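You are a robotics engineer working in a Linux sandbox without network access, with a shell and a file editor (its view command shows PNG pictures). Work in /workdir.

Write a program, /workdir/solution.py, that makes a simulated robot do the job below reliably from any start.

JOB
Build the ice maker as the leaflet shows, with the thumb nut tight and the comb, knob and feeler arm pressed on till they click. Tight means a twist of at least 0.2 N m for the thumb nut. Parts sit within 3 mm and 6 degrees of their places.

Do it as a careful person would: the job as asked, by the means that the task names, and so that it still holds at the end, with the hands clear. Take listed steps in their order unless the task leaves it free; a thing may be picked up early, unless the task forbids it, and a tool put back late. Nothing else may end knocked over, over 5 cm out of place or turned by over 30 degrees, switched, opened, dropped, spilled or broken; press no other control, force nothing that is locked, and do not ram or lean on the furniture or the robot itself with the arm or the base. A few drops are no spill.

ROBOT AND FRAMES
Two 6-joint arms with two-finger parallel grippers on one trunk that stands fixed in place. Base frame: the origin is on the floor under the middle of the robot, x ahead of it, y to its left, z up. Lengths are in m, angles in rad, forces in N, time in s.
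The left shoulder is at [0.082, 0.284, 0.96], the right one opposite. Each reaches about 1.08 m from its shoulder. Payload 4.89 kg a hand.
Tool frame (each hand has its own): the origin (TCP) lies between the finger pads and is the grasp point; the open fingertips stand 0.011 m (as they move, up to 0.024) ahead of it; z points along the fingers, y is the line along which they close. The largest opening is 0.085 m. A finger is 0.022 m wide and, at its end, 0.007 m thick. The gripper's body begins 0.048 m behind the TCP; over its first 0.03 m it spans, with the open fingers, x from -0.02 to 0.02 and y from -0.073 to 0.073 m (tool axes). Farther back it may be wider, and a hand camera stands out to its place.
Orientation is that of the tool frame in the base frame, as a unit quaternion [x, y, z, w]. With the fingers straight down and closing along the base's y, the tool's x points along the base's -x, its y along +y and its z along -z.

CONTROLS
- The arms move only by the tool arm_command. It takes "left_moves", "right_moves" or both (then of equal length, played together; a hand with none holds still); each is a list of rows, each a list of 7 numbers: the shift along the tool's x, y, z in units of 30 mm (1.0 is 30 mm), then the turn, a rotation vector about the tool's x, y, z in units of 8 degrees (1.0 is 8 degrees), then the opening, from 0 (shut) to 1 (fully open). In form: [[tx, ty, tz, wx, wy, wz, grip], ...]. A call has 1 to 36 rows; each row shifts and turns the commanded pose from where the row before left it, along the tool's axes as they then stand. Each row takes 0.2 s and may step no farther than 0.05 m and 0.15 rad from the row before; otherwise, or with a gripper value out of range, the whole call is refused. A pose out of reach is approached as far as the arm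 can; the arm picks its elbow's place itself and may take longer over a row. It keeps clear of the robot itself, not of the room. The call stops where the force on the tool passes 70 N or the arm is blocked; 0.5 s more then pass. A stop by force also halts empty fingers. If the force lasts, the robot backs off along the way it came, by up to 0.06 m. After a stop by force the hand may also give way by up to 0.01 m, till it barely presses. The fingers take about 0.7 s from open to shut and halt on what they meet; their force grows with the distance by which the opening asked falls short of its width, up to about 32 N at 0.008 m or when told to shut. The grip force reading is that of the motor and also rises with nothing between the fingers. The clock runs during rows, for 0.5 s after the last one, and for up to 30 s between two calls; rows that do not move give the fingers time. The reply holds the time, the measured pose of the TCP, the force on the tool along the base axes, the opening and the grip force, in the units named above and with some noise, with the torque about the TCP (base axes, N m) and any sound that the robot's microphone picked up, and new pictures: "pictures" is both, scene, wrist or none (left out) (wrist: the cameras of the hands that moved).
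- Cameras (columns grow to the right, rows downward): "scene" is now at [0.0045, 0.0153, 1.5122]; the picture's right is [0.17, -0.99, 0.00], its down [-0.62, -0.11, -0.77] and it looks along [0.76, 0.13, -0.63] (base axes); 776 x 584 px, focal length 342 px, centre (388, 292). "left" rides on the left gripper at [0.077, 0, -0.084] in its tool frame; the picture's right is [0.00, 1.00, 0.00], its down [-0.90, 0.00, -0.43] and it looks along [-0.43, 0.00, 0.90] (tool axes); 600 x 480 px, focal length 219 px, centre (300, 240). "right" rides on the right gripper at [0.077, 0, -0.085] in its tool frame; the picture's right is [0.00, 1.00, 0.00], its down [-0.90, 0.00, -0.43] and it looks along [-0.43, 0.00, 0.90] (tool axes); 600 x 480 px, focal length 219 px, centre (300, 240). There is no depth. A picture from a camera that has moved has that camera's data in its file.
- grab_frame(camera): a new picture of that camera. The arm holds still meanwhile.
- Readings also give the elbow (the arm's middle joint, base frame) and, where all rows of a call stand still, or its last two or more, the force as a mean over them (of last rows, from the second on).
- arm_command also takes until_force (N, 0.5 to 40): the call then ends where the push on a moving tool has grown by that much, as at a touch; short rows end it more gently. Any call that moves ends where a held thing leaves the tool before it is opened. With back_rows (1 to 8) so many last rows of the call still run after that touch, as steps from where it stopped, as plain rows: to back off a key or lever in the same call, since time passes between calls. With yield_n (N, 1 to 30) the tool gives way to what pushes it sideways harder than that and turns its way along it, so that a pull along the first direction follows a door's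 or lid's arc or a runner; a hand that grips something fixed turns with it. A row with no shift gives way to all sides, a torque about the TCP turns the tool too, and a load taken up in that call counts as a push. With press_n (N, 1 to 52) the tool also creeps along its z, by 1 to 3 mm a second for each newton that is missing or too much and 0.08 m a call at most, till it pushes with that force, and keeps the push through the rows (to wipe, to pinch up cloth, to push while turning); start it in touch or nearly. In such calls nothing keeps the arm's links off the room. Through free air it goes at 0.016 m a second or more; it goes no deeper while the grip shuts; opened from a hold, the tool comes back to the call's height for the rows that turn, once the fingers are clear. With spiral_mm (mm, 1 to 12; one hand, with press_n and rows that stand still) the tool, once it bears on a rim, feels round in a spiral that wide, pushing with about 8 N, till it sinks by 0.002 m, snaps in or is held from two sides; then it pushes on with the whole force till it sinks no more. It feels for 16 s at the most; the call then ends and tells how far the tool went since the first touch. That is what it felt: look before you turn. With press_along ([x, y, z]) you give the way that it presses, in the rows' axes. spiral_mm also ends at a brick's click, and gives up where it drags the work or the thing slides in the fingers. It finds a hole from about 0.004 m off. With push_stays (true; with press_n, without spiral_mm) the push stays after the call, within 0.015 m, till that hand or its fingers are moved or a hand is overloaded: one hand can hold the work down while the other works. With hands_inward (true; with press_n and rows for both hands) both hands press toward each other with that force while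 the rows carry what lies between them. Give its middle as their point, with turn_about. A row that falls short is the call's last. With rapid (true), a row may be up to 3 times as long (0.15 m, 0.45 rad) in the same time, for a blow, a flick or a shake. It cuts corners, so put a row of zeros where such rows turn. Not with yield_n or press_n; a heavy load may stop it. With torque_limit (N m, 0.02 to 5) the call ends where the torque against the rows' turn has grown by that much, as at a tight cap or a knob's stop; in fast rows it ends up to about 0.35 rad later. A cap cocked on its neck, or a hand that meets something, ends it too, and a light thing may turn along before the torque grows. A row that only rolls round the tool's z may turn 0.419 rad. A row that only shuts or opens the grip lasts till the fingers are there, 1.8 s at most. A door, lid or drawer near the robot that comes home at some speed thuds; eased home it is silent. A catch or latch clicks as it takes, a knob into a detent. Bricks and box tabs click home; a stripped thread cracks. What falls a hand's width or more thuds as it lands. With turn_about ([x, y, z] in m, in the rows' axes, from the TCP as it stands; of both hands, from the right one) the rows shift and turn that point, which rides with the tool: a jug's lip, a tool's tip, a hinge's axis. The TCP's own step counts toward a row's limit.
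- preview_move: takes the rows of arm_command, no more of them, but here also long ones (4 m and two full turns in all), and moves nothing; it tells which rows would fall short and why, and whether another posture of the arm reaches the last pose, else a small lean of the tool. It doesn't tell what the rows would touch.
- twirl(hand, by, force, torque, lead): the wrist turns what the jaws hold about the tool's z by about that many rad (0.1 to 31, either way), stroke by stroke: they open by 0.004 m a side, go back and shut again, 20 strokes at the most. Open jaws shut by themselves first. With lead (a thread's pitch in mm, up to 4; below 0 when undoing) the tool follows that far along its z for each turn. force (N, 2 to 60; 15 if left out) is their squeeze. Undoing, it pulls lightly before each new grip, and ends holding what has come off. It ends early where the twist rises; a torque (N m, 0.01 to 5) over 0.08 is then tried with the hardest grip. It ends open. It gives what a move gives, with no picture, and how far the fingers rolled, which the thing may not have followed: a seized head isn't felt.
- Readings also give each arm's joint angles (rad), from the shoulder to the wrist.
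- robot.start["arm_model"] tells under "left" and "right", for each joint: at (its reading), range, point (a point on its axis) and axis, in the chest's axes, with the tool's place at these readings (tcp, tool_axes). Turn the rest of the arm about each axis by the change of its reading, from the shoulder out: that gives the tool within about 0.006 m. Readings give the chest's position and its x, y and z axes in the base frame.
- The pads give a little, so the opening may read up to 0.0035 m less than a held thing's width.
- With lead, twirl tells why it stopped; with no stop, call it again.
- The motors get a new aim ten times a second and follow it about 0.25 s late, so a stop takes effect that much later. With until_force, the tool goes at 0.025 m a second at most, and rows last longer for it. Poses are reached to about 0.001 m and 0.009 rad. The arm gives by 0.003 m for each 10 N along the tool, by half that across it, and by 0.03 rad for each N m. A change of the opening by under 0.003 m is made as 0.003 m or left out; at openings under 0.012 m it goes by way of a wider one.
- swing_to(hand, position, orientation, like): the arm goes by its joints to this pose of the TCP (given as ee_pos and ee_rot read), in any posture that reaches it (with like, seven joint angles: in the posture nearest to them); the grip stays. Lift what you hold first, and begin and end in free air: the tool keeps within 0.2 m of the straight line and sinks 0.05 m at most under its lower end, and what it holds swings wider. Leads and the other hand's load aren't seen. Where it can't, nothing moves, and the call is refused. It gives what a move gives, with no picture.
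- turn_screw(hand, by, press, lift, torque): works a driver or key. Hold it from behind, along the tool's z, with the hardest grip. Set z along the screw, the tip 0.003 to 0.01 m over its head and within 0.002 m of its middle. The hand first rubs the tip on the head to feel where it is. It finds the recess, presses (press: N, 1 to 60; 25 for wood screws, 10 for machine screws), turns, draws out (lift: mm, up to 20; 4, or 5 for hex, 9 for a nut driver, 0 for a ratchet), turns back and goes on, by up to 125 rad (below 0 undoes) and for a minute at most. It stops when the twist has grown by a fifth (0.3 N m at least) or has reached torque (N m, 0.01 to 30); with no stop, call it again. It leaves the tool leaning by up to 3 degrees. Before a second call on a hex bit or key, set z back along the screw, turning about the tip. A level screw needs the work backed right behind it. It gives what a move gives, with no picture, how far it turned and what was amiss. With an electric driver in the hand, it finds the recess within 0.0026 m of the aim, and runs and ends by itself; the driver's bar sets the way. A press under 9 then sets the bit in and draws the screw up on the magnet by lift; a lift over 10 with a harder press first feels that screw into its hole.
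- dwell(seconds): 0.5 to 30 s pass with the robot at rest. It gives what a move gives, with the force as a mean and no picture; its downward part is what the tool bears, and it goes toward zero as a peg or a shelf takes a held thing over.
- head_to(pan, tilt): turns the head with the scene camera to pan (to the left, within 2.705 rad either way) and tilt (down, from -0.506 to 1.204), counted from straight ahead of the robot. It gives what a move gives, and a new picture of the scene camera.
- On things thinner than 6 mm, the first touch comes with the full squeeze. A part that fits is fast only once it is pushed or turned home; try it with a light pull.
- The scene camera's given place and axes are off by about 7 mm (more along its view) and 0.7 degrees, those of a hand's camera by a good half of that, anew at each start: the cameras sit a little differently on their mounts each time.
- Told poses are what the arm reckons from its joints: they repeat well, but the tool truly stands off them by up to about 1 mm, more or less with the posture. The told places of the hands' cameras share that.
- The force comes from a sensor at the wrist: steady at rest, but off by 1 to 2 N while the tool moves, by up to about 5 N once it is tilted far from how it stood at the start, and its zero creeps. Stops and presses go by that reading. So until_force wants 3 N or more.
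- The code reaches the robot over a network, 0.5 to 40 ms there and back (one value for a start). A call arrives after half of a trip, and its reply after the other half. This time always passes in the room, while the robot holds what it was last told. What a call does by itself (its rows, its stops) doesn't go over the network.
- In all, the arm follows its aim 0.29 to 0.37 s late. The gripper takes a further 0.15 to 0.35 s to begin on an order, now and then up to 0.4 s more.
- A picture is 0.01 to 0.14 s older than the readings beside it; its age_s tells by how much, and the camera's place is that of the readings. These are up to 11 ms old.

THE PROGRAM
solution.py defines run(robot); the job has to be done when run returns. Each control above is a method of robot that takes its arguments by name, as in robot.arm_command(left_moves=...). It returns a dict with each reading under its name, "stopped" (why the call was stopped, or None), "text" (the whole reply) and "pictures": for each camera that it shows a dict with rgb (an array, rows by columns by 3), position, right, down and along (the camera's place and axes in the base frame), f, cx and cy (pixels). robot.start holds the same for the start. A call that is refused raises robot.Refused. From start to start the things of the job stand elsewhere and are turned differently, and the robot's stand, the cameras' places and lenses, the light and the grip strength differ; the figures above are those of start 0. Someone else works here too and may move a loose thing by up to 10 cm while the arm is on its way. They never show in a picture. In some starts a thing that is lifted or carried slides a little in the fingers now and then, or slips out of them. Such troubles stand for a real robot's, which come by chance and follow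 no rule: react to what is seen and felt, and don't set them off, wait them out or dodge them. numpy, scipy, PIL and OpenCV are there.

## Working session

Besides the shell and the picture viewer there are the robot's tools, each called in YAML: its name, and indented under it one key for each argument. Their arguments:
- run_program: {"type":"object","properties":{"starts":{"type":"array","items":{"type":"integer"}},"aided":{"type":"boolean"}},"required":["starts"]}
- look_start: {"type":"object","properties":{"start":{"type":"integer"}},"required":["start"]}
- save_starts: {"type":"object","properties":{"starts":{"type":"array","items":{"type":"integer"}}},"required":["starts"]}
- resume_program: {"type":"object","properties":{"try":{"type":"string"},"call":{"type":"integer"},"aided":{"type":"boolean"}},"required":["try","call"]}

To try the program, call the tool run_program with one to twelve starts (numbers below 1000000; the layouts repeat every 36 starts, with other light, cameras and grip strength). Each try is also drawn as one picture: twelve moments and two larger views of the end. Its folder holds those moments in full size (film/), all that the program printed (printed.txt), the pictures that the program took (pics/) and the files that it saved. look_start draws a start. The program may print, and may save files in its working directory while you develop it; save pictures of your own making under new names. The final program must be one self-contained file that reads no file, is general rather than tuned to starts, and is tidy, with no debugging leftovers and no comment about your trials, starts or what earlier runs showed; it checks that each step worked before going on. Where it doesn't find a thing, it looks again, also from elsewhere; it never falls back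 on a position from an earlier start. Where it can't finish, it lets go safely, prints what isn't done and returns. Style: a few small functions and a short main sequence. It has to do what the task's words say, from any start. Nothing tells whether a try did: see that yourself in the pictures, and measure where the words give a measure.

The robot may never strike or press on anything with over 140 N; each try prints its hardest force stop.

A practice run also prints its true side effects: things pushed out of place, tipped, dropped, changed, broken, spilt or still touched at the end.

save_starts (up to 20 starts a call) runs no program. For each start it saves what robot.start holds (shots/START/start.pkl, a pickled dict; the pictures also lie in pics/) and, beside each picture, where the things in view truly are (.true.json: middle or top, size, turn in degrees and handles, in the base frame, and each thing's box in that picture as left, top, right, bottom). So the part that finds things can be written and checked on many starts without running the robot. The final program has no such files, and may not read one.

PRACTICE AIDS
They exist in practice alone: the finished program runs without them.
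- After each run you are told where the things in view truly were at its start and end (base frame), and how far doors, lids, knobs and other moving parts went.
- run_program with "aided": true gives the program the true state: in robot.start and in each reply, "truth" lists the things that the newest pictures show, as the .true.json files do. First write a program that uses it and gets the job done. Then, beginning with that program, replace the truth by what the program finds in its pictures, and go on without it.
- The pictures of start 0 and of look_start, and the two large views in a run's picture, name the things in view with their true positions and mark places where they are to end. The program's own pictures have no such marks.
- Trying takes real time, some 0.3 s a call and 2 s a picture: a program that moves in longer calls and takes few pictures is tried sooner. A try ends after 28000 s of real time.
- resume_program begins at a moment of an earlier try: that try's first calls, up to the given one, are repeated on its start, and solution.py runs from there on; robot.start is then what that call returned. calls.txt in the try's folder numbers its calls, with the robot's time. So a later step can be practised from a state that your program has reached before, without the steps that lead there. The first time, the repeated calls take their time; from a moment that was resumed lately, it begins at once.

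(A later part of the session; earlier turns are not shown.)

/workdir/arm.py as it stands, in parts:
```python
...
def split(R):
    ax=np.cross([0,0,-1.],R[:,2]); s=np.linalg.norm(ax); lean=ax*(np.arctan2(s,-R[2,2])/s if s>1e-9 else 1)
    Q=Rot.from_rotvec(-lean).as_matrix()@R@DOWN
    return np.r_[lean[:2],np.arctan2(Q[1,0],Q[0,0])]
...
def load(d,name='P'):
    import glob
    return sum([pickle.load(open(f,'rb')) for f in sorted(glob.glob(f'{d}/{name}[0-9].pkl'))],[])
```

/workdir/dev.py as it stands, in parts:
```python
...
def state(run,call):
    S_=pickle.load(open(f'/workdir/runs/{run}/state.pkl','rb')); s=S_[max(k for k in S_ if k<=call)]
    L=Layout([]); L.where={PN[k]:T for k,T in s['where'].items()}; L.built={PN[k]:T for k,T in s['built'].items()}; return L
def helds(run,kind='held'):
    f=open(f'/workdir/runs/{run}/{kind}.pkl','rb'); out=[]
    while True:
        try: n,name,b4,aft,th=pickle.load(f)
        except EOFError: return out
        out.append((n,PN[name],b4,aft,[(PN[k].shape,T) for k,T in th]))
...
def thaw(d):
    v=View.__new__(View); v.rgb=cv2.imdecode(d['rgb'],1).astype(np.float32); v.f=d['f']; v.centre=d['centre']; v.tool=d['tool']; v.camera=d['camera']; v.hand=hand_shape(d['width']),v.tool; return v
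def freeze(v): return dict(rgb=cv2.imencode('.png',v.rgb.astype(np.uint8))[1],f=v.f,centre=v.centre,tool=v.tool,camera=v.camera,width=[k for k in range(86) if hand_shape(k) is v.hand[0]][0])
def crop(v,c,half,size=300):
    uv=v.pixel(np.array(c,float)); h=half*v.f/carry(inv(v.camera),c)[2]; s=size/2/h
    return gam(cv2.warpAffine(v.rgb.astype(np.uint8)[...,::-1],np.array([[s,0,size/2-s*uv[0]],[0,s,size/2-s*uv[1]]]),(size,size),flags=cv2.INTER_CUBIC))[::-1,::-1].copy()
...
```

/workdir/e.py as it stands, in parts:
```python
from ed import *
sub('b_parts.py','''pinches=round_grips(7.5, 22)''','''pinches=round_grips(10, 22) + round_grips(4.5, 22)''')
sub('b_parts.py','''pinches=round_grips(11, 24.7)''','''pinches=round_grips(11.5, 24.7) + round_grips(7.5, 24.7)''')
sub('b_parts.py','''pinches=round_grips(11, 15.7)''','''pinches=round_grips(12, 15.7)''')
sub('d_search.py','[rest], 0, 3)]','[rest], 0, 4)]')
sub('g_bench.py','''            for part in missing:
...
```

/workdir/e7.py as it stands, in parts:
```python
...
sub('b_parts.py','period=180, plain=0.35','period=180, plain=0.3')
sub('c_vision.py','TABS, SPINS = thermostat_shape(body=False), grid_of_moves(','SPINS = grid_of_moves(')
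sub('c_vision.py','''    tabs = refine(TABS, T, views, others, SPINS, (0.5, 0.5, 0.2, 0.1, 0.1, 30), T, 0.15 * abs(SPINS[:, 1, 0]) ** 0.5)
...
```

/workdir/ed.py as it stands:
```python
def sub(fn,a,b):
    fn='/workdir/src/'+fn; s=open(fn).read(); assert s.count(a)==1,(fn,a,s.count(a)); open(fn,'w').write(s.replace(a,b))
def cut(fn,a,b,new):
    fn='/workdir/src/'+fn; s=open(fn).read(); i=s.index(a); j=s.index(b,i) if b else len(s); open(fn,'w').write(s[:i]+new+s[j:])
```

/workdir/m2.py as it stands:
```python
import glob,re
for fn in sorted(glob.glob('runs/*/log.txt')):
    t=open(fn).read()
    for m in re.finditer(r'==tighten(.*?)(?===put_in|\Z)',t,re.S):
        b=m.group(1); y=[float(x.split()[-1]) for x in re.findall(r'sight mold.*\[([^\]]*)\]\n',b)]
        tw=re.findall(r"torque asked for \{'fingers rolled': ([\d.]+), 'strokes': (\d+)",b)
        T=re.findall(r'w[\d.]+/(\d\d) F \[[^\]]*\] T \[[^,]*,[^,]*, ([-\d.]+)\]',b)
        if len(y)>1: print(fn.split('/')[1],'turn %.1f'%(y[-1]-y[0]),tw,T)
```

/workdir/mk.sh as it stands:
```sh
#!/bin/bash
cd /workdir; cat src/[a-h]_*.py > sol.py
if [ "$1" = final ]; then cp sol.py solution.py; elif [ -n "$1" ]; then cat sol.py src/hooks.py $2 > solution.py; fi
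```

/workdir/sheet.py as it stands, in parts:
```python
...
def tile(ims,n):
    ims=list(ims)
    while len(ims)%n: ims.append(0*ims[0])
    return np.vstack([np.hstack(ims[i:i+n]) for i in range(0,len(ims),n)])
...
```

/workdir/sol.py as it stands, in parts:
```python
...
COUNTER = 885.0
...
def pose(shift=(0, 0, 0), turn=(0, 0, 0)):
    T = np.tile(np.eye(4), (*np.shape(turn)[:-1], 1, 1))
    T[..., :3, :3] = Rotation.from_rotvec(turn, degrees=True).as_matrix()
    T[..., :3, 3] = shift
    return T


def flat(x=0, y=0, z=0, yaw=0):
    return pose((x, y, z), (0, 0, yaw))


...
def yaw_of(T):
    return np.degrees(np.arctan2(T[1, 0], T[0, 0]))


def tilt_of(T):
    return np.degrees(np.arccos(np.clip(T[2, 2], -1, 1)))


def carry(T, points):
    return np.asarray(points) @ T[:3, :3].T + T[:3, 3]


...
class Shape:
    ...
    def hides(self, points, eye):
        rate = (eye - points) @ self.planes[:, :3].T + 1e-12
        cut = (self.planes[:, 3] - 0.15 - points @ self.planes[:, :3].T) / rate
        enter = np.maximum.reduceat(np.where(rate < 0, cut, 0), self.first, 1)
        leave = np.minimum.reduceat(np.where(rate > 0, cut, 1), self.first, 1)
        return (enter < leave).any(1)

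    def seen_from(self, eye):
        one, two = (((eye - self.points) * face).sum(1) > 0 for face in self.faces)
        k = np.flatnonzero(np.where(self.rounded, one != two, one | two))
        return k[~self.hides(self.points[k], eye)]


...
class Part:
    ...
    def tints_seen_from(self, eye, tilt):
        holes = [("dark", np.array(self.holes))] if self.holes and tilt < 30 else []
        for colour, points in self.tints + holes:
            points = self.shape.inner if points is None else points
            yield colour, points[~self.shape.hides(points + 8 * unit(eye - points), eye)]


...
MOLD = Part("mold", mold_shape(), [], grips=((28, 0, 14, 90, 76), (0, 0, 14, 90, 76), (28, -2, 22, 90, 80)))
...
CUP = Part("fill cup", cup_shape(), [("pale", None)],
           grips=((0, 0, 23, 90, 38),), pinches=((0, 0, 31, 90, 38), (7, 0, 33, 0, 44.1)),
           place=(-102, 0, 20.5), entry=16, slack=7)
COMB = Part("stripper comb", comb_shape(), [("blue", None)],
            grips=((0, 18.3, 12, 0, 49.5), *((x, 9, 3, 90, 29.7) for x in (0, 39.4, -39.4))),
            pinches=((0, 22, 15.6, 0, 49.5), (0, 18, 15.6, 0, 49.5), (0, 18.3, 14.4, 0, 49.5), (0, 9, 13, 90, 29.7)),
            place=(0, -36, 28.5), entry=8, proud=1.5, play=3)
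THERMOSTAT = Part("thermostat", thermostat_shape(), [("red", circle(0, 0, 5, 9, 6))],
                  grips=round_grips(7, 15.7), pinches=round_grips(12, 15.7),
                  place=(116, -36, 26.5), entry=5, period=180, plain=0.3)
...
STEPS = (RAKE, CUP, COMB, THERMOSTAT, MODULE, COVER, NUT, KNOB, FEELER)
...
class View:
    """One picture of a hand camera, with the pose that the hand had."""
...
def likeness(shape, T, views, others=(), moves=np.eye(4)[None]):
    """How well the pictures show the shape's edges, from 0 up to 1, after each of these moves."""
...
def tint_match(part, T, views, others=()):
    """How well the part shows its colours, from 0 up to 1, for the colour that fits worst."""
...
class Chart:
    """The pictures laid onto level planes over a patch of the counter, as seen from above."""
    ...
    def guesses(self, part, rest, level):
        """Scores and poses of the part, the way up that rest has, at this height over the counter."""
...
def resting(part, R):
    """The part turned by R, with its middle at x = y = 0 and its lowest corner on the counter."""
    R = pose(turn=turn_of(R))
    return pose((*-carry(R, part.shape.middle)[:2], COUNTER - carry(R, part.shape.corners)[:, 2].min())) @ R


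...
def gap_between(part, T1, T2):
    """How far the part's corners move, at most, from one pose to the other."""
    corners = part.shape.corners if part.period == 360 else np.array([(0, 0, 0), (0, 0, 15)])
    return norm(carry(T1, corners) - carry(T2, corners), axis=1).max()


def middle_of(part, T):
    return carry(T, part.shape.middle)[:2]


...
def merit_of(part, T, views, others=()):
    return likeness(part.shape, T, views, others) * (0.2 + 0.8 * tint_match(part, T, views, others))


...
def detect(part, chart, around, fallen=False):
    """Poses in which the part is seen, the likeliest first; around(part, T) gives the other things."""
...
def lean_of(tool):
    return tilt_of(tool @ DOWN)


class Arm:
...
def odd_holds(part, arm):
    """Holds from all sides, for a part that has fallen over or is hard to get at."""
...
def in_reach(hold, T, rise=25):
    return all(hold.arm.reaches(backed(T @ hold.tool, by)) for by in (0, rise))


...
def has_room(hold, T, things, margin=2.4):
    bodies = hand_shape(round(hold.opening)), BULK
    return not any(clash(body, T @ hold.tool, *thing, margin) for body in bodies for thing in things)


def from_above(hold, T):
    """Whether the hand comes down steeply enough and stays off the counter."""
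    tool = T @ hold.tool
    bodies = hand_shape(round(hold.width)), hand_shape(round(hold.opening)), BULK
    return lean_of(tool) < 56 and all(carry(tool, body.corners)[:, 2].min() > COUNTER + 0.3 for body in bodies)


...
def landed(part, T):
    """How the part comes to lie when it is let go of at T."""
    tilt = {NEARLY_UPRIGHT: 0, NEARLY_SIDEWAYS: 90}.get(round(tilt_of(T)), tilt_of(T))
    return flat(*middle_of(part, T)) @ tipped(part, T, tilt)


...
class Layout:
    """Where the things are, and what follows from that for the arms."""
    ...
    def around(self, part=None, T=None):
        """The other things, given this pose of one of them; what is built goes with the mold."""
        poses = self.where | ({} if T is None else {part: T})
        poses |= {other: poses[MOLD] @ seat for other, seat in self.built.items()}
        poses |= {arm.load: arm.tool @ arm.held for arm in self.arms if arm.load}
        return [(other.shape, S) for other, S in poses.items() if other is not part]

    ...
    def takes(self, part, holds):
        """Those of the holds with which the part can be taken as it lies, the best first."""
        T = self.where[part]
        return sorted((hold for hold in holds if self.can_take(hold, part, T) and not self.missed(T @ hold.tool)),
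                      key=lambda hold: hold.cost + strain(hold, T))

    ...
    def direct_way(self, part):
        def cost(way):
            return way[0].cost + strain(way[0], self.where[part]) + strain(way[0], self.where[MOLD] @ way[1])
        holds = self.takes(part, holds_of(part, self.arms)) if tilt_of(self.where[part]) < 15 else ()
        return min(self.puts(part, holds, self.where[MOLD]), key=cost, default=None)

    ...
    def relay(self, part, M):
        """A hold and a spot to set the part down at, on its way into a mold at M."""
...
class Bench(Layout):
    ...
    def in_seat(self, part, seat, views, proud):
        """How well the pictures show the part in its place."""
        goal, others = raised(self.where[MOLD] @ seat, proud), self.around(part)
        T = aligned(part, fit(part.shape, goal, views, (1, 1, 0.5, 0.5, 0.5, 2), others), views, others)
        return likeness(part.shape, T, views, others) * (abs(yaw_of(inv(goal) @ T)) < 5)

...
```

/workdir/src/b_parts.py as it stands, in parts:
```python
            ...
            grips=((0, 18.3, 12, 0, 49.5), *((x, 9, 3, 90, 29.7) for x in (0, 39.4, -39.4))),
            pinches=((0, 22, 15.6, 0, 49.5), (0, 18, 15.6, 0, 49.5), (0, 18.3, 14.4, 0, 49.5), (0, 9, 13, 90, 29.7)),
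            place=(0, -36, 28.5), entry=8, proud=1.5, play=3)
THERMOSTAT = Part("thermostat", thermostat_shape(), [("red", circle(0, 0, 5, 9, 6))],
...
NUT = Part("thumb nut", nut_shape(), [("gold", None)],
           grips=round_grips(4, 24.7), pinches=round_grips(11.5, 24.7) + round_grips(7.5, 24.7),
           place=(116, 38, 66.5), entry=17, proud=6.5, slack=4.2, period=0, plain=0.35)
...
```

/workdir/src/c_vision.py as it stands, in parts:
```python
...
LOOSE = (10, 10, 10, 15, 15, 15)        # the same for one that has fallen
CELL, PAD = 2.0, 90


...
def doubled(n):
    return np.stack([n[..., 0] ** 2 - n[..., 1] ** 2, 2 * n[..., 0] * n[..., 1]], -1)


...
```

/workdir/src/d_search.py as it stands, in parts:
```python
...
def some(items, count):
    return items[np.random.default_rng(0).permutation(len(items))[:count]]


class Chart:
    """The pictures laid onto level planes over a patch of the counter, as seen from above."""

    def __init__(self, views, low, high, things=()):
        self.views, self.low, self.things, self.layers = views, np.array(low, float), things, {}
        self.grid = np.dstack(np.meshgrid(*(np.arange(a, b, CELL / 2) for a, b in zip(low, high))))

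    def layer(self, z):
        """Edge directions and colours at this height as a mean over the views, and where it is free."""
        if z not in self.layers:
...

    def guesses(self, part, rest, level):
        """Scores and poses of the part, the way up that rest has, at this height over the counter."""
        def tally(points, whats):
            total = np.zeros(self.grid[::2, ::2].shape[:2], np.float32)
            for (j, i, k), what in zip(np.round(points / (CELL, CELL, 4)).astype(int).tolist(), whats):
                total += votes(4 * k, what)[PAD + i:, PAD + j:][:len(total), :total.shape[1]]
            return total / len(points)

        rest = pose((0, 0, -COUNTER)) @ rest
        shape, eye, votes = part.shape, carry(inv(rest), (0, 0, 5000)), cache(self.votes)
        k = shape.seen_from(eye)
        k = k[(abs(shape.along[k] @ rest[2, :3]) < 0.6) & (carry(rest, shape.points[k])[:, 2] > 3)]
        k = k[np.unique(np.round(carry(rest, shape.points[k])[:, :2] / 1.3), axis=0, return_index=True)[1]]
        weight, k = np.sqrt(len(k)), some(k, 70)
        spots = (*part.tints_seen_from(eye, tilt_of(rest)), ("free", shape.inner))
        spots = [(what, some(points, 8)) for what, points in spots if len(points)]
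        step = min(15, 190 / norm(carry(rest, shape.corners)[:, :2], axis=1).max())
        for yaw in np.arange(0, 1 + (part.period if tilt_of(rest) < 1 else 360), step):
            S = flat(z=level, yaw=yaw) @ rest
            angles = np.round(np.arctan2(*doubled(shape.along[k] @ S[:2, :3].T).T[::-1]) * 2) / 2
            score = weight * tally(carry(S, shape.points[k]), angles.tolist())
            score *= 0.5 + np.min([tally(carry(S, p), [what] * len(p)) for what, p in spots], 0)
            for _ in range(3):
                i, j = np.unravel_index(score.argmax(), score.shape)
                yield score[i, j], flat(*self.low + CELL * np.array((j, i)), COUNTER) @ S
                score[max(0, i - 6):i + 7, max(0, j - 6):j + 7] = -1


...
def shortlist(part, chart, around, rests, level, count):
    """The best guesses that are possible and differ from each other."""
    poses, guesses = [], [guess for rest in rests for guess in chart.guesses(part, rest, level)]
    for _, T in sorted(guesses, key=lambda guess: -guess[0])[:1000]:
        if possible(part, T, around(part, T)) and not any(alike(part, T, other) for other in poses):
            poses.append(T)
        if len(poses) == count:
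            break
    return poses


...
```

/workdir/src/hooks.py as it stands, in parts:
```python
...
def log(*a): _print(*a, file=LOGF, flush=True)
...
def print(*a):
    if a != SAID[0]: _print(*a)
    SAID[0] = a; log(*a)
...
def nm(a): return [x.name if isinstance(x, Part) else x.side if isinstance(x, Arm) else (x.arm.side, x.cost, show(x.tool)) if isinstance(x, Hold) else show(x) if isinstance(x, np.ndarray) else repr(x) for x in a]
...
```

```bash
cd /workdir && grep -nE "^==|Trouble|detect|in_seat|DROP|TRUTH|FAILED" runs/052_start31/log.txt | cut -c1-170 | awk '/DROP stripper/{f=1} f' | head -32; echo; awk '/^==put_in.*thermostat/{f=1} /^==put_in.*head cover/{f=0} f' runs/052_start13/log.txt | grep -E "^==|held|lowered|in_seat|DROP|TRUTH|sight|Trouble" | cut -c1-170; python m2.py | tail -4
```

```text
310:DROP stripper comb [ 786.55   78.72  985.26    0.     -0.19 -102.86]
311:Trouble: the stripper comb has slipped out of the fingers.
312:==free_hands 172
317:==hunt 176 stripper comb [ 786.55   78.72  985.26    0.     -0.19 -102.86]
330: detect stripper comb 162 (array([824.67,  83.38, 954.02, -84.79, 103.81, -34.48]), 130)
331: in_seat stripper comb 0.03 3
344: detect stripper comb 145 (array([825.25,  82.88, 953.1 , -84.97, 103.38, -31.88]), 130)
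345:  TRUTH stripper comb [0.826, 0.086, 0.942] tilt 129 | found (array([826.,  86., 941.]), 130)
346:==put_in 194 stripper comb
347:==shift 194 stripper comb [804.7   33.65 884.79  -0.01   0.06 -90.14]
348:Trouble: the stripper comb cannot be taken as it lies.
349:==free_hands 194
352:==hunt 196 stripper comb [825.25  82.88 953.1  -84.97 103.38 -31.88]
365: detect stripper comb 136 (array([824.73,  85.07, 954.96, -87.05, 104.77, -37.66]), 131)
366: in_seat stripper comb 0.14 3
379: detect stripper comb 126 (array([825.41,  82.64, 952.62, -84.82, 103.28, -31.32]), 130)
380:  TRUTH stripper comb [0.826, 0.086, 0.942] tilt 129 | found (array([826.,  86., 941.]), 130)
381:==put_in 214 stripper comb
382:==shift 214 stripper comb [804.7   33.65 884.79  -0.01   0.06 -90.14]
383:Trouble: the stripper comb cannot be taken as it lies.
384:==free_hands 214
387:==hunt 216 stripper comb [825.41  82.64 952.62 -84.82 103.28 -31.32]
400: detect stripper comb 130 (array([822.85,  85.59, 947.56, -63.99,  86.08, -55.01]), 101)
401: in_seat stripper comb 0.16 3
414: detect stripper comb 118 (array([825.58,  84.19, 952.79, -86.04, 105.09, -35.28]), 131)
415:  TRUTH stripper comb [0.826, 0.086, 0.942] tilt 129 | found (array([826.,  87., 941.]), 131)
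416:==put_in 234 stripper comb
417:==shift 234 stripper comb [804.7   33.65 884.79  -0.01   0.06 -90.14]
418:Trouble: the stripper comb cannot be taken as it lies.
419:==free_hands 234
422:==hunt 236 stripper comb [825.58  84.19 952.79 -86.04 105.09 -35.28]
435: detect stripper comb 133 (array([823.15,  85.71, 946.7 , -64.22,  86.51, -54.34]), 102)

==put_in 592 thermostat
==shift 592 thermostat [815.72 -16.27 885.11  -0.05  -0.02 -89.81]
==pick 592 thermostat ('left', 0, array([  0.  ,   0.  ,  30.78, 127.28, 127.28,  -0.  ]))
 sight thermostat 0.68 d [ 0.41 -0.11  0.15  0.01 -0.   -0.  ] [907.44 148.36 885.    -0.     0.    76.83]
 sight thermostat 0.72 d [ 0.3  -0.34 -0.01 -0.    0.   -0.  ] [907.84 148.57 885.    -0.01   0.    76.83]
==set_down 599 left [760.   100.   885.     0.     0.    76.83]
 held thermostat 0.54 d [-0.13 -0.05 -0.05  0.    0.17  3.29] [760.23  99.64 984.75   0.21  -0.01  73.24]
 lowered thermostat -0.05 [ 0.18 -0.55 -0.05 -0.11 -0.25  0.12]
==pick 611 thermostat ('right', 0, array([  0.  ,   0.  ,  30.78, 127.28, 127.28,  -0.  ]))
 sight thermostat 0.66 d [ 0.07 -0.26  0.   -0.    0.   -0.  ] [760.27 100.01 885.    -0.     0.    76.83]
 sight thermostat 0.72 d [-0.03  0.06  0.01  0.   -0.   -0.  ] [760.21  99.99 885.01  -0.     0.    76.83]
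==insert 625 right
 held thermostat 0.44 d [  0.11   0.1    0.01  -0.07  -0.23 -12.3 ] [ 779.95 -132.53  984.89   -0.19    0.03  102.42]
 sight mold 0.75 d [-0.19  0.09 -0.34 -0.    0.   -0.09] [815.81 -16.08 884.77  -0.05  -0.02 -89.9 ]
 held thermostat 0.5 d [-0.22 -0.02  1.04  0.01  0.03 -0.68] [ 780.15 -132.89  920.35   -0.04    0.28   90.92]
 sight mold 0.66 d [ 0.15 -0.34 -0.19 -0.03 -0.03  0.09] [815.48 -16.23 884.59  -0.1   -0.02 -89.8 ]
 lowered thermostat 0.17 [-0.23 -0.08  0.17 -0.49  0.05  0.16]
 sight mold 0.75 d [-0.22  0.61  0.32  0.04  0.06 -0.01] [816.08 -16.01 884.91  -0.03  -0.   -89.81]
 in_seat thermostat 0.52 1
==put_in 636 drive module
==shift 636 drive module [816.08 -16.01 884.91  -0.03  -0.   -89.81]
==pick 636 drive module ('right', 0, array([  0.  ,   0.  ,  48.09, 127.28, 127.28,  -0.  ]))
 sight drive module 0.65 d [-0.14  0.29 -0.03 -0.01 -0.03 -0.12] [ 680.33 -185.77  884.98   -0.01   -0.     95.18]
 sight drive module 0.75 d [-0.06 -0.24 -0.02  0.   -0.   -0.22] [ 680.57 -185.81  884.96    0.     -0.     94.96]
==set_down 643 right [ 681.88 -195.91  885.      0.      0.     65.3 ]
 held drive module 0.78 d [-0.26 -0.03  0.49  0.07  0.39 -0.03] [ 682.37 -195.96  985.11    0.36    0.69   65.49]
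 lowered drive module -0.39 [ 0.29 -0.48 -0.39  0.29  0.04 -0.34]
==pick 649 drive module ('right', 0, array([  -0.  ,   -0.  ,   48.09, -127.28,  127.28,    0.  ]))
 sight drive module 0.39 d [ 0.15  0.22 -0.01 -0.01  0.   -0.2 ] [ 681.74 -195.68  884.99   -0.01   -0.     65.09]
 sight drive module 0.56 d [-0.08  0.25  0.05  0.01  0.01 -0.12] [ 681.48 -195.65  885.04   -0.      0.01   64.98]
DROP drive module [ 809.27 -140.06  985.2     0.01   -0.16  -76.56]
Trouble: the drive module has slipped out of the fingers.
==free_hands 659
==hunt 665 drive module [ 809.27 -140.06  985.2     0.01   -0.16  -76.56]
 in_seat drive module -0.03 3
  TRUTH drive module [0.825, -0.156, 0.939] tilt 90 | found (array([ 825., -156.,  939.]), 90)
==put_in 683 drive module
==shift 683 drive module [816.08 -16.01 884.91  -0.03  -0.   -89.81]
==pick 683 drive module ('right', 434, array([-18.48,   0.  ,  10.62,   0.  ,  80.  ,  -0.  ]))
 sight drive module 0.63 d [ 0.02 -0.25 -0.2  -0.35 -0.02  0.  ] [ 806.33 -138.71  934.58   32.77   85.41  -33.01]
 sight drive module 0.64 d [-0.    0.2  -0.26  0.32 -0.01 -0.  ] [ 806.27 -138.39  934.58   33.01   85.33  -33.26]
==set_down 690 right [ 759.14 -203.63  902.83  103.58   38.31 -103.96]
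 held drive module 0.62 d [-0.71 -0.03  0.21  0.01 -1.42 -0.03] [ 758.14 -203.76 1002.61  101.86   37.78 -105.26]
 lowered drive module 0.38 [-0.37  0.02  0.35 -0.03 -0.01  0.18]
==shift 705 drive module [816.08 -16.01 884.91  -0.03  -0.   -89.81]
==pick 705 drive module ('right', 265, array([ -8.47,   0.  ,  32.1 ,   0.  , 140.  ,  -0.  ]))
 sight drive module 0.4 d [ 0.01 -0.29 -0.11 -0.82  0.   -0.  ] [ 759.51 -203.53  902.84  103.58   38.54 -103.46]
 sight drive module 0.5 d [-0.02  0.23 -0.05  0.26  0.01  0.01] [ 759.7  -203.68  902.85  103.76   38.34 -103.62]
==set_down 712 right [ 744.45 -220.65  885.      0.      0.     -8.3 ]
 held drive module 0.68 d [-0.35 -0.06  0.37 -0.04  0.07 -0.01] [ 744.27 -221.2  1014.87    0.08    0.02   -8.77]
 lowered drive module 0.12 [-0.05 -0.37  0.12  0.14 -0.28  0.06]
==pick 732 drive module ('right', 0, array([  -0.  ,   -0.  ,   48.09, -127.28,  127.28,    0.  ]))
 sight drive module 0.66 d [ 0.15  0.16  0.05 -0.   -0.   -0.13] [ 743.36 -220.63  885.05   -0.     -0.     -8.43]
 sight drive module 0.82 d [-0.06  0.2  -0.03  0.02 -0.    0.05] [ 743.33 -220.42  885.03    0.02   -0.     -8.38]
==insert 739 right
 held drive module 0.7 d [ 0.36 -0.04 -0.4   0.02 -0.99 -0.05] [ 820.36 -134.86  985.2     0.82   -0.86  -89.84]
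 sight mold 0.78 d [ 0.13 -0.33 -0.19  0.02 -0.02 -0.09] [815.75 -16.14 884.72  -0.02  -0.03 -89.9 ]
 held drive module 0.71 d [ 0.12 -0.   -0.1   0.01  0.09 -0.04] [ 819.6  -136.04  925.71   -0.53   -0.22  -89.8 ]
 sight mold 0.77 d [ 0.02 -0.03  0.09 -0.01  0.03 -0.03] [815.72 -16.16 884.81  -0.    -0.   -89.93]
 lowered drive module 0.69 [-0.09  0.37  0.69  0.21  0.09  0.01]
 sight mold 0.76 d [-0.17  0.09 -0.14  0.02 -0.05  0.02] [815.81 -15.99 884.67  -0.03  -0.06 -89.9 ]
 in_seat drive module 0.8 1
050_start125 turn 2.2 [('3.56', '4')] [('50', '0.01'), ('49', '-0.22')]
052_start13 turn -2.2 [('3.944', '4')] [('34', '-0.02'), ('34', '-0.21'), ('34', '0.26')]
052_start20 turn 4.9 [('3.944', '4')] [('50', '-0.06'), ('50', '-0.23'), ('50', '0.22')]
052_start31 turn -1.1 [('3.927', '4')] [('46', '-0.08'), ('47', '-0.24'), ('47', '0.28')]
```

```bash
cd /workdir && export OMP_NUM_THREADS=1; cat > k3.py <<'E'
from dev import *
import re
def vnum(run,line):
    L=open(f'runs/{run}/log.txt').read().split('\n')[:line]; return [int(m.group(1)) for l in L if (m:=re.match(r'  view (\d+)',l))][-3:]
def some_views(run,ns):
    out={}; i=0
    for fn in sorted(glob.glob(f'/workdir/runs/{run}/views*.pkl'),key=lambda f:(len(f),f)):
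        f=open(fn,'rb')
        while True:
            try: p,tcp,m,w=pickle.load(f)
            except EOFError: break
            if i in ns: p['rgb']=cv2.imdecode(p['rgb'],1); out[i]=View(p,tcp,m,w); out[i].truth=p.get('truth')
            i+=1
    return [out[n] for n in ns]
if __name__=='__main__':
    ims=[crop(v,(810,0,905),150,420) for v in some_views('052_start2',vnum('052_start2',734))]
    ims+=[crop(v,(865,-70,900),60,420) for v in some_views('052_start2',vnum('052_start2',638))]
    t=open('runs/052_start31/log.txt').read().split('\n'); n=[i for i,l in enumerate(t) if 'cannot be taken' in l][0]
    ims+=[crop(v,(825,80,935),110,420) for v in some_views('052_start31',vnum('052_start31',n))]
    cv2.imwrite('t1.png',tile(ims,3))
E
python k3.py
```

```text
(no output)
```

View /workdir/t1.png

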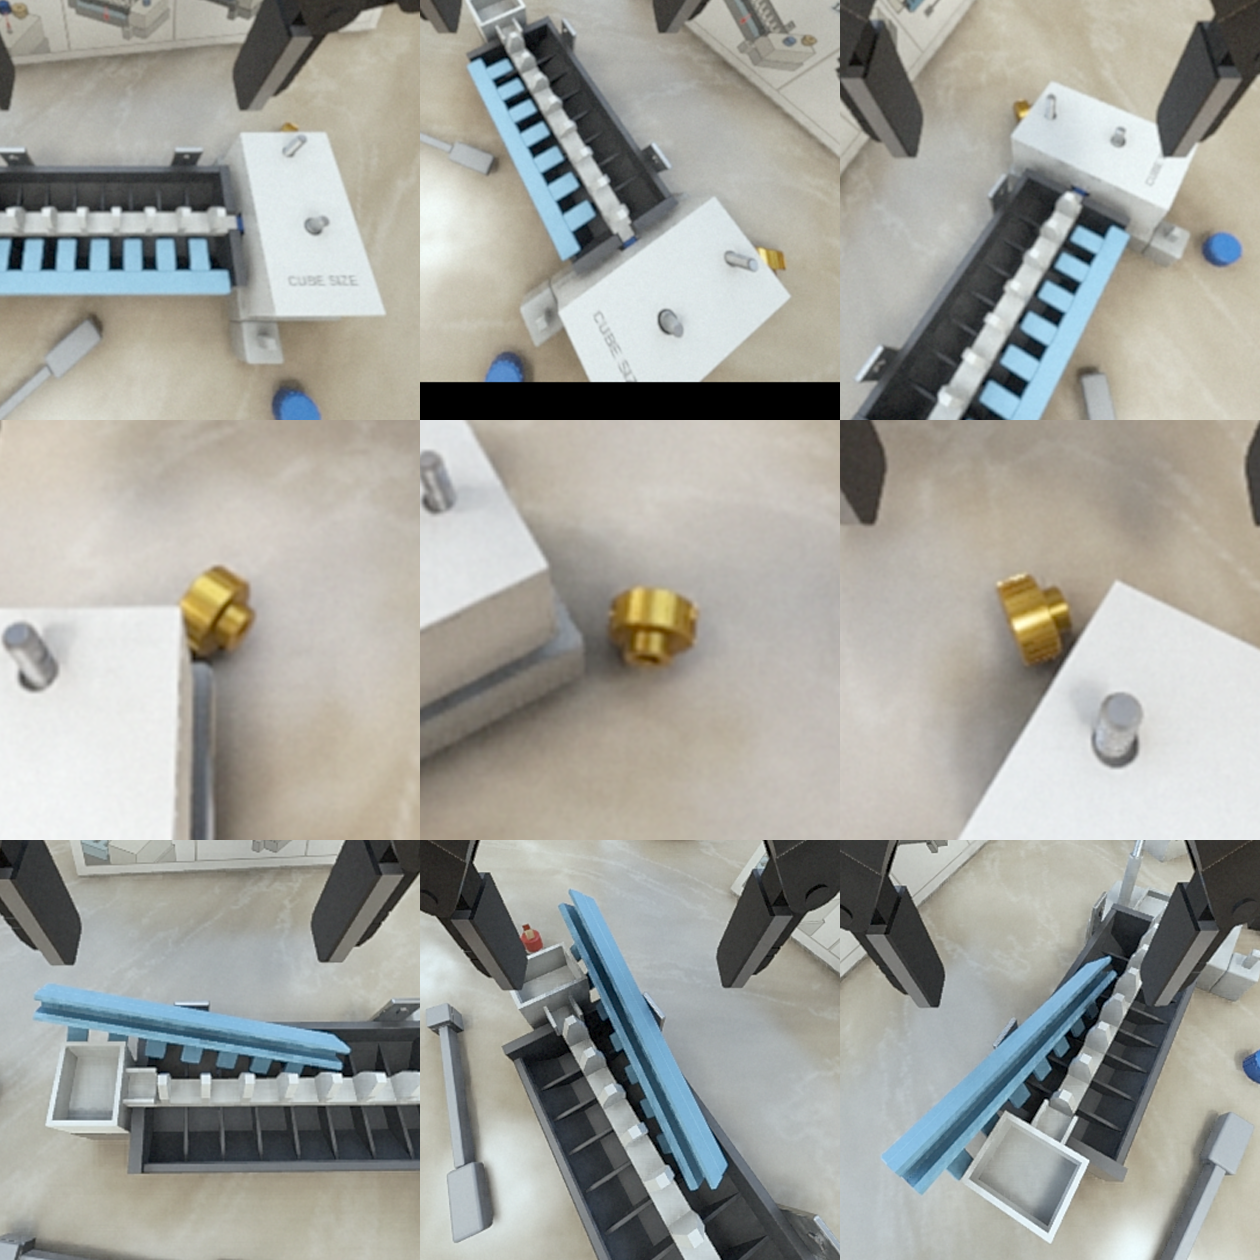

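```bash
cd /workdir && export OMP_NUM_THREADS=1; sed -n 591,606p runs/052_start2/log.txt | cut -c1-200; cat > k4.py <<'E'
from k3 import *
run='052_start2'; vs=some_views(run,vnum(run,734)); L=state(run,408); T=L.where[MOLD]; mid=middle_of(MOLD,T)
print(L.where.keys().__len__(),[p.name for p in L.where],[p.name for p in L.built])
o=L.around(MOLD,T); print('like',likeness(MOLD.shape,T,vs,o),merit_of(MOLD,T,vs,o))
ch=Chart(vs,mid-220,mid+220); G=sorted(ch.guesses(MOLD,resting(MOLD,np.eye(4)),0),key=lambda g:-g[0])
for s,S in G[:8]: print(round(float(s),2),S[:2,3],yaw_of(S))
print([(i,float(s),S[:2,3],yaw_of(S)) for i,(s,S) in enumerate(G) if gap_between(MOLD,S,T)<15])
print(T[:2,3],yaw_of(T))
E
python k4.py; cat dry.py | head -40
```

```text
==pick 334 thumb nut ('right', 370, array([ 13.81,  -0.  ,  -8.95, -61.56,   0.  , 169.14]))
    335 r 1034.3 [ 849.3 -226.2 1033.5] [ 39.8   1.5 -88. ] w85.1/0 F [-0.4 -1.6 -2.1] T [0.37, -0.07, -0.01]  
    336 r 1035.2 [ 849.2 -226.3 1033. ] [ 39.8   1.5 -88. ] w85.1/0 F [-0.2 -2.4 -1.8] T [0.43, -0.05, 0.01]  
  view 89
 sight thumb nut 0.83 d [-0.55 -0.42  0.   -0.   -0.    0.  ] [ 846.29 -109.21  901.81  129.28 -125.25   -0.06]
    337 r 1036.8 [ 847.7 -133.5  924.6] [ 39.7   1.4 -88.3] w32.9/0 F [-0.1 -2.3 -1.5] T [0.4, -0.04, 0.01]  
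    338 r 1037.7 [ 847.7 -133.8  924.1] [ 39.7   1.5 -88.3] w32.9/0 F [-0.1 -2.7 -1.6] T [0.44, -0.04, 0.01]  
  view 90
 sight thumb nut 0.79 d [ 0.16  0.23  0.   -0.   -0.    0.  ] [ 846.07 -109.38  901.81  129.28 -125.25   -0.06]
    339 r 1038.7 [ 846.6 -133.8  923.6] [ 40.3   0.9 -88.1] w32.9/0 F [-0.6 -2.9 -1.8] T [0.49, -0.08, -0.04]  
    340 r 1040.5 [ 846.6 -122.9  910.5] [ 40.3   1.5 -88.3] w32.9/0 F [-0.9 -2.3 -1.7] T [0.42, -0.13, -0.07]  
    341 r 1041.8 [ 846.7 -122.9  910.9] [ 39.9   1.3 -88.4] w24.8/41 F [-0.6 -2.5 -0.1] T [0.38, -0.14, -0.08]  
==set_down 341 right [ 840.27 -128.4   897.3   -67.95  -70.13  -67.95]
    342 r 1043.7 [ 824.1 -123.1 1041. ] [ 40.4   1.2 -83.3] w0.0/33 F [ 0.3 -2.4 -1.8] T [0.45, 0.02, 0.05] stopped in row 6 (right hand): the held thing left the tool; the commanded pose is now the m
Trouble: the thumb nut has slipped out of the fingers.
==free_hands 342
4 ['mold', 'feeler arm', 'size knob', 'thumb nut'] ['ejector rake', 'fill cup', 'stripper comb', 'thermostat', 'drive module', 'head cover']
like 0.634257890936804 0.634257890936804
7.04 [750.54  87.16] 88.61731279686282
6.78 [827.6  141.43] -92.86375272829757
6.76 [804.3  122.42] -87.7265172038418
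6.7 [911.89  89.75] 177.23462559372564
6.63 [813.6  161.43] -92.86375272829757
6.56 [825.28 137.69] -91.57944384718367
6.52 [751.91  57.69] 86.0486950346349
6.5 [799.91  67.69] 86.0486950346349
[]
[794.96  75.91] -90.31767094110732
from dev import *
import sys
class R: start=pickle.load(open('shots/0/start.pkl','rb'))
arms=[Arm(R,s) for s in ('left','right')]
for s in map(int,sys.argv[1:]) if sys.argv[1:] else range(36):
    t0=time.time(); L=Layout(arms); L.where=truth(s); out=[]
    miss=[p.name for p in STEPS if p not in L.where]; L.mark_area()
    try:
        M=L.mold_spot()
        for p in L.in_the_way(M):
            h,S_=L.relay(p,M); out.append('clear:%s(%s%d,%d)'%(p.name.split()[-1],h.arm.side[0],h.cost,norm((S_-L.where[p])[:2,3]))); L.where[p]=S_
        if M is not L.where[MOLD]:
            out.append('pull%s'%(M-L.where[MOLD])[:2,3].round())
            h=[h for h in L.takes(MOLD,holds_of(MOLD,arms,LEANS)) if L.can_take(h,MOLD,M)][0]; out.append('%s%d'%(h.arm.side[0],h.cost)); L.where[MOLD]=M
        for p in STEPS:
            if p not in L.where: continue
            w=L.direct_way(p)
            if not w:
                h,S_=L.relay(p,M); out.append('relay:%s(%s%d,%d)'%(p.name.split()[-1],h.arm.side[0],h.cost,norm((S_-L.where[p])[:2,3]))); L.where[p]=S_; w=L.direct_way(p)
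            if w[0].cost: out.append('alt:'+p.name.split()[-1])
            L.built[p]=w[1]; del L.where[p]
    except (Mishap,IndexError) as e: out.append('FAIL %r'%e)
    print(s,*out,miss or '','%.0fs'%(time.time()-t0),flush=True)
```

```bash
cd /workdir && export OMP_NUM_THREADS=1; cat > k5.py <<'E'
# mold search test: single high views of the mold at each stage, and triples of hunts
from k3 import *
import sys,os
if not os.path.exists('data/moldviews.pkl'):
    out=[]
    for run in ['050_start122','050_start123','050_start124','036_start116','036_start118','036_start120','052_start20']:
        H=[h for h in helds(run,'sight') if h[1] is MOLD]; vs=some_views(run,[h[0] for h in H]); done={}
        for h,v in zip(H,vs):
            T=h[3]; built=[(s,S) for s,S in h[4] if any(p.shape is s and norm((inv(T)@S)[:3,3]-p.place)<1.5 for p in STEPS)]
            n=len(built)
            if n in (0,2,4,6,7,9) and n not in done and v.tool[2,3]>975:
                done[n]=1; nm={p.shape:p.name for p in STEPS}
                out.append((run,n,[freeze(v)],T,{nm[s]:inv(T)@S for s,S in built},{nm[s]:S for s,S in h[4] if not any(s is b for b,_ in built)}))
    run='052_start2'
    for line in (734,):
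        L=state(run,408); out.append((run,6,[freeze(v) for v in some_views(run,vnum(run,line))],L.where[MOLD],{p.name:T for p,T in L.built.items()},{p.name:T for p,T in L.where.items() if p is not MOLD}))
    pickle.dump(out,open('data/moldviews.pkl','wb'))
res={}
for run,n,vs,T,built,loose in pickle.load(open('data/moldviews.pkl','rb')):
    vs=[thaw(v) for v in vs]; L=Layout([]); L.built={PN[k]:S for k,S in built.items()}; L.where={PN[k]:S for k,S in loose.items()}
    L.where[MOLD]=pose((50,-60,0))@T; mid=middle_of(MOLD,L.where[MOLD])
    f=detect(MOLD,Chart(vs,mid-210,mid+210),L.around)
    res.setdefault((n,len(vs)),[]).append('-' if not f else '%.0f'%gap_between(MOLD,f[0],T))
for k in sorted(res): print(k,*res[k])
E
./mk.sh; time timeout 560 python k5.py
```

```text
(0, 1) 0 0 0 0 0 0 0
(2, 1) 0 1 - - - - 0
(4, 1) 1 0 0 0 0 0 1
(6, 1) 0 - 0 - - 0 -
(6, 3) -
(7, 1) - - - - 0 - -
(9, 1) 0 2 - - 0 - -
real	1m49.885s
user	1m51.383s
sys	0m0.983s
```

```bash
cd /workdir && export OMP_NUM_THREADS=1; python - <<'E'
from ed import *
cut('d_search.py','    def guesses(self','            for _ in range(3):','''    def guesses(self, part, rest, level, riders):
        """Scores and poses of the part, the way up that rest has, at this height over the counter."""
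        def tally(points, whats):
            total = np.zeros(self.grid[::2, ::2].shape[:2], np.float32)
            cells = np.round((points - (0, 0, COUNTER)) / (CELL, CELL, 4)).astype(int)
            for (j, i, k), what in zip(cells.tolist(), whats):
                total += votes(4 * k, what)[PAD + i:, PAD + j:][:len(total), :total.shape[1]]
            return total / len(points)

        votes, edges = cache(self.votes), top_edges([(part.shape, rest), *riders])
        weight, edges = np.sqrt(len(edges)), some(edges, 70 + 20 * len(riders))
        spots = (*part.tints_seen_from(carry(inv(rest), ABOVE), tilt_of(rest)), ("free", part.shape.inner))
        spots = [(what, carry(rest, some(points, 8))) for what, points in spots if len(points)]
        step = min(15, 190 / norm(carry(rest, part.shape.corners)[:, :2], axis=1).max())
        for yaw in np.arange(0, 1 + (part.period if tilt_of(rest) < 1 else 360), step):
            S = flat(z=level, yaw=yaw)
            angles = np.round(np.arctan2(*doubled(edges[:, 3:] @ S[:2, :3].T).T[::-1]) * 2) / 2
            score = weight * tally(carry(S, edges[:, :3]), angles.tolist())
            score *= 0.5 + np.min([tally(carry(S, p), [what] * len(p)) for what, p in spots], 0)
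''')
sub('d_search.py','''flat(*self.low + CELL * np.array((j, i)), COUNTER) @ S
''','''flat(*self.low + CELL * np.array((j, i))) @ S @ rest
''')
sub('d_search.py','''class Chart:
''','''def top_edges(things):
    """Place and direction of points along the level edges of these things that show from above."""
    edges = []
    for shape, T in things:
        k = shape.seen_from(carry(inv(T), ABOVE))
        points, along = carry(T, shape.points[k]), shape.along[k] @ T[:3, :3].T
        keep = (abs(along[:, 2]) < 0.6) & (points[:, 2] > COUNTER + 3)
        for other, S in things:
            keep &= ~other.hides(carry(inv(S), points), carry(inv(S), ABOVE))
        edges += list(np.c_[points, along][keep])
    edges = np.array(edges)
    return edges[np.unique(np.round(edges[:, :2] / 1.3), axis=0, return_index=True)[1]]


class Chart:
''')
sub('d_search.py','''    poses, guesses = [], [guess for rest in rests for guess in chart.guesses(part, rest, level)]
''','''    poses, guesses = [], []
    for rest in rests:
        riders = [(shape, T) for shape, T in around(part, rest) if norm((T - rest)[:2, 3]) < 200]
        guesses += chart.guesses(part, rest, level, riders)
''')
sub('c_vision.py','''CELL, PAD = 2.0, 90
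''','''ABOVE = (0, 0, COUNTER + 5000)
CELL, PAD = 2.0, 90
''')
E
./mk.sh; time timeout 560 python k5.py
```

```text
(0, 1) 0 0 0 0 0 0 0
(2, 1) 0 1 0 0 0 0 0
(4, 1) 1 0 0 0 0 0 -
(6, 1) 0 0 0 0 0 0 0
(6, 3) 1
(7, 1) 0 0 1 1 0 0 0
(9, 1) 0 2 1 0 0 0 0
real	2m17.611s
user	2m16.296s
sys	0m4.294s
```

```bash
cd /workdir && export OMP_NUM_THREADS=1; cat > k6.py <<'E'
from k3 import *
import sys
res={}
for run in sys.argv[1:]:
    t=open(f'runs/{run}/log.txt').read().split('\n'); S_=pickle.load(open(f'runs/{run}/state.pkl','rb')); call=0; todo=[]; last=[]
    for i,l in enumerate(t):
        if m:=re.match(r'    (\d+) ',l): call=int(m.group(1))
        if m:=re.match(r'  view (\d+)',l): last.append(int(m.group(1)))
        if l.startswith(' detect') and t[i-1].startswith('  view') and t[i-5].startswith('  view') and t[i-9].startswith('  view'): todo.append((call,last[-3:]))
    allv=sorted({n for _,ns in todo for n in ns}); V=dict(zip(allv,[None]*len(allv)))
    raw=[]
    for fn in sorted(glob.glob(f'/workdir/runs/{run}/views*.pkl'),key=lambda f:(len(f),f)):
        f=open(fn,'rb')
        while True:
            try: raw.append(pickle.load(f))
            except EOFError: break
    def get(n):
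        p,tcp,m,w=raw[n]; p=dict(p); p['rgb']=cv2.imdecode(p['rgb'],1); return View(p,tcp,m,w)
    for call,ns in todo:
        L=state(run,call); B=Bench([]); B.where,B.built=L.where,L.built; M=B.where[MOLD]
        c=np.mean([raw[n][1] for n in ns],0)
        if norm(c[:2]-middle_of(MOLD,M))>330: continue
        vs=[get(n) for n in ns]; nxt=next((p for p in STEPS if p not in B.built),None)
        for p in [q for q in B.built if q in (list(B.built)[-1],)]+([nxt] if nxt else []):
            if run=='052_start2' and p is THERMOSTAT and p in B.built: continue
            if run=='052_start13' and p is CUP: continue
            if run=='052_start31' and p is COMB: continue
            seat=B.built.get(p,pose(p.place)); s=B.in_seat(p,seat,vs,0 if p in B.built else p.proud); tm=tint_match(p,M@seat,vs,B.around(p))
            res.setdefault((p.name,p in B.built,'far' if c[2]>1020 else 'close'),[]).append('%.2f/%.1f@%d'%(s,tm,norm(c[:2]-(M@seat)[:2,3])/10))
for k in sorted(res): print(k,*sorted(res[k])[::1 if k[1] else -1][:9])
E
timeout 560 python k6.py 052_start2 052_start13 052_start20 052_start31 050_start125
```

```text
('drive module', False, 'close') 0.05/0.4@20 -0.04/0.3@13
('drive module', False, 'far') 0.09/0.1@1 -0.01/0.1@1
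('drive module', True, 'close') 0.30/0.8@22 0.63/0.6@16 0.63/0.7@16 0.64/0.9@14 0.68/1.0@16 0.69/0.6@16 0.69/0.9@17 0.71/0.9@17 0.71/0.9@17
('drive module', True, 'far') 0.65/0.6@16 0.65/0.7@16 0.66/0.7@16 0.66/1.0@22 0.67/0.6@16 0.67/0.6@16 0.67/0.9@22 0.68/0.6@16 0.68/0.8@17
('ejector rake', False, 'close') -0.11/0.1@27 -0.10/0.0@8 -0.10/0.0@24 -0.09/0.0@27 -0.09/0.0@23 -0.03/0.0@2 -0.03/0.0@10 -0.02/0.1@25
('ejector rake', False, 'far') -0.25/0.0@24 -0.24/0.0@20 -0.16/0.0@2 -0.12/0.0@19 -0.08/0.0@1
('ejector rake', True, 'close') 0.00/0.0@27 0.00/0.0@27 0.00/0.0@27 0.00/0.0@33 0.00/0.0@33 0.00/0.0@33 0.00/0.0@34 0.45/0.4@25 0.74/1.0@1
('ejector rake', True, 'far') 0.65/1.0@8 0.65/1.0@8 0.65/1.0@8 0.66/0.9@11 0.66/1.0@8 0.67/0.8@31 0.67/0.9@11 0.67/0.9@11 0.67/0.9@11
('fill cup', True, 'close') 0.81/1.0@11 0.81/1.0@11 0.81/1.0@9 0.82/1.0@11 0.82/1.0@11 0.83/1.0@9 0.84/1.0@7 0.84/1.0@9 0.84/1.0@9
('fill cup', True, 'far') 0.76/1.0@8 0.77/1.0@11 0.77/1.0@11 0.78/1.0@11 0.80/1.0@11 0.80/1.0@6 0.84/1.0@2 0.84/1.0@6 0.84/1.0@6
('head cover', False, 'close') 0.24/0.0@18 0.24/0.0@17 0.24/0.0@17 0.23/0.0@17 0.22/0.0@16 0.20/0.0@18 0.20/0.0@17 0.19/0.5@5 0.18/0.0@16
('head cover', False, 'far') 0.21/0.4@1 0.21/0.2@1 0.20/0.4@1 0.20/0.2@1 0.19/0.2@1 0.18/0.4@7 0.15/0.7@10 0.14/0.7@10 0.14/0.3@20
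('head cover', True, 'close') 0.63/0.8@19 0.65/0.8@19 0.74/0.8@20 0.75/0.0@7 0.79/0.8@18 0.79/0.8@19 0.84/0.8@19 0.86/0.3@8 0.87/0.0@6
('head cover', True, 'far') 0.72/0.2@10 0.73/0.0@10 0.73/0.0@23 0.74/0.0@10 0.75/0.0@10 0.75/0.0@23 0.76/0.0@23 0.77/0.7@23 0.86/0.0@21
('size knob', True, 'close') 0.00/0.0@18 0.80/0.8@10 0.81/0.8@10 0.86/0.8@10
('size knob', True, 'far') 0.78/0.8@15 0.79/0.8@9
('stripper comb', False, 'close') 0.31/0.0@17 0.30/0.0@16 0.18/0.0@18 0.17/0.0@18 0.15/0.0@19 0.12/0.0@19
('stripper comb', False, 'far') 0.33/0.1@11 0.30/0.0@17
('stripper comb', True, 'far') 0.91/1.0@5
('thermostat', False, 'far') 0.00/0.0@12
('thermostat', True, 'close') 0.00/1.0@6 0.00/1.0@9 0.00/1.0@9 0.46/1.0@16 0.52/1.0@9
('thermostat', True, 'far') 0.00/1.0@5 0.72/1.0@5
('thumb nut', False, 'close') 0.05/0.0@5 0.00/0.0@22 0.00/0.0@21 0.00/0.0@21 0.00/0.0@21 -0.03/0.0@4 -0.03/0.0@3 -0.02/0.0@7 -0.02/0.0@4
('thumb nut', False, 'far') 0.12/0.0@4 0.12/0.0@4 0.03/0.0@7 0.01/0.0@2 0.01/0.0@1 -0.16/0.0@23 -0.15/0.0@23 -0.13/0.0@23 -0.11/0.0@24
```

```bash
cd /workdir && export OMP_NUM_THREADS=1; grep -h "in_seat feeler" runs/05*/log.txt runs/036*/log.txt | awk '{printf "%s ",$4}'; echo; python - <<'E'
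from ed import *
sub('b_parts.py','''            pinches=((0, 22, 15.6, 0, 49.5), (0, 18, 15.6, 0, 49.5), (0, 18.3, 14.4, 0, 49.5), (0, 9, 13, 90, 29.7)),
''','''            pinches=((0, 22, 15.6, 0, 49.5), (0, 18, 15.6, 0, 49.5), (0, 18.3, 14.4, 0, 49.5), (0, 9, 13, 90, 29.7),
                     *((x, 0, 5, 90, 11.8) for x in (0, 40, -40))),
''')
E
./mk.sh; cat > k7.py <<'E'
from dev import *
import sys
class R: start=pickle.load(open('shots/0/start.pkl','rb'))
arms=[Arm(R,s) for s in ('left','right')]
def lay(run,call):
    S_=pickle.load(open(f'/workdir/runs/{run}/state.pkl','rb')); s=S_[max(k for k in S_ if k<=call)]
    L=state(run,call); L.arms=arms; L.area=ConvexHull(s['area']); L.back=s['back']; return L
def plan(L,p):
    out=[]
    try:
        for _ in range(4):
            if L.direct_way(p): out.append('direct'); break
            h,S_=L.relay(p,L.where[MOLD]); out.append('%s c%d w%.0f lean%.0f tilt%.0f->%.0f'%(h.arm.side[0],h.cost,h.width,lean_of(L.where[p]@h.tool),tilt_of(L.where[p]),tilt_of(S_))); L.where[p]=landed(p,S_)
    except Mishap as e: out.append(str(e))
    return out
if __name__=='__main__':
  for run,call,p in (('052_start31',194,COMB),('052_start2',364,NUT)):
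    L=lay(run,call); T=L.where[p]; t0=time.time()
    H=[h for a in arms for h in odd_holds(p,a)]; A=[h for h in H if from_above(h,T)]
    print(p.name,len(H),'above',len(A),'reach',sum(in_reach(h,T) for h in A),'room',[sum(has_room(h,T,L.around(p,T),m) for h in A if in_reach(h,T)) for m in (2.4,1,0)],'take',len(L.takes(p,H)),L.back)
    print(plan(L,p),time.time()-t0)
E
timeout 500 python k7.py
```

```text
0.6 0.73 0.52 0.68 0.57 0.72 0.72 0.7 0.57 0.59 0.71 0.58 0.74 0.76 0.7 0.06 0.77 0.79 0.29 0.82 0.79 0.54 0.71 0.81 0.73 0.55 0.7 0.79 0.71 0.66 0.75 
stripper comb 2376 above 976 reach 470 room [0, 0, 0] take 0 984.1288848607734
['the stripper comb cannot be taken as it lies'] 7.269672870635986
thumb nut 51840 above 1744 reach 626 room [0, 0, 0] take 0 934.1964126082584
['the thumb nut cannot be taken as it lies'] 23.69482398033142
```

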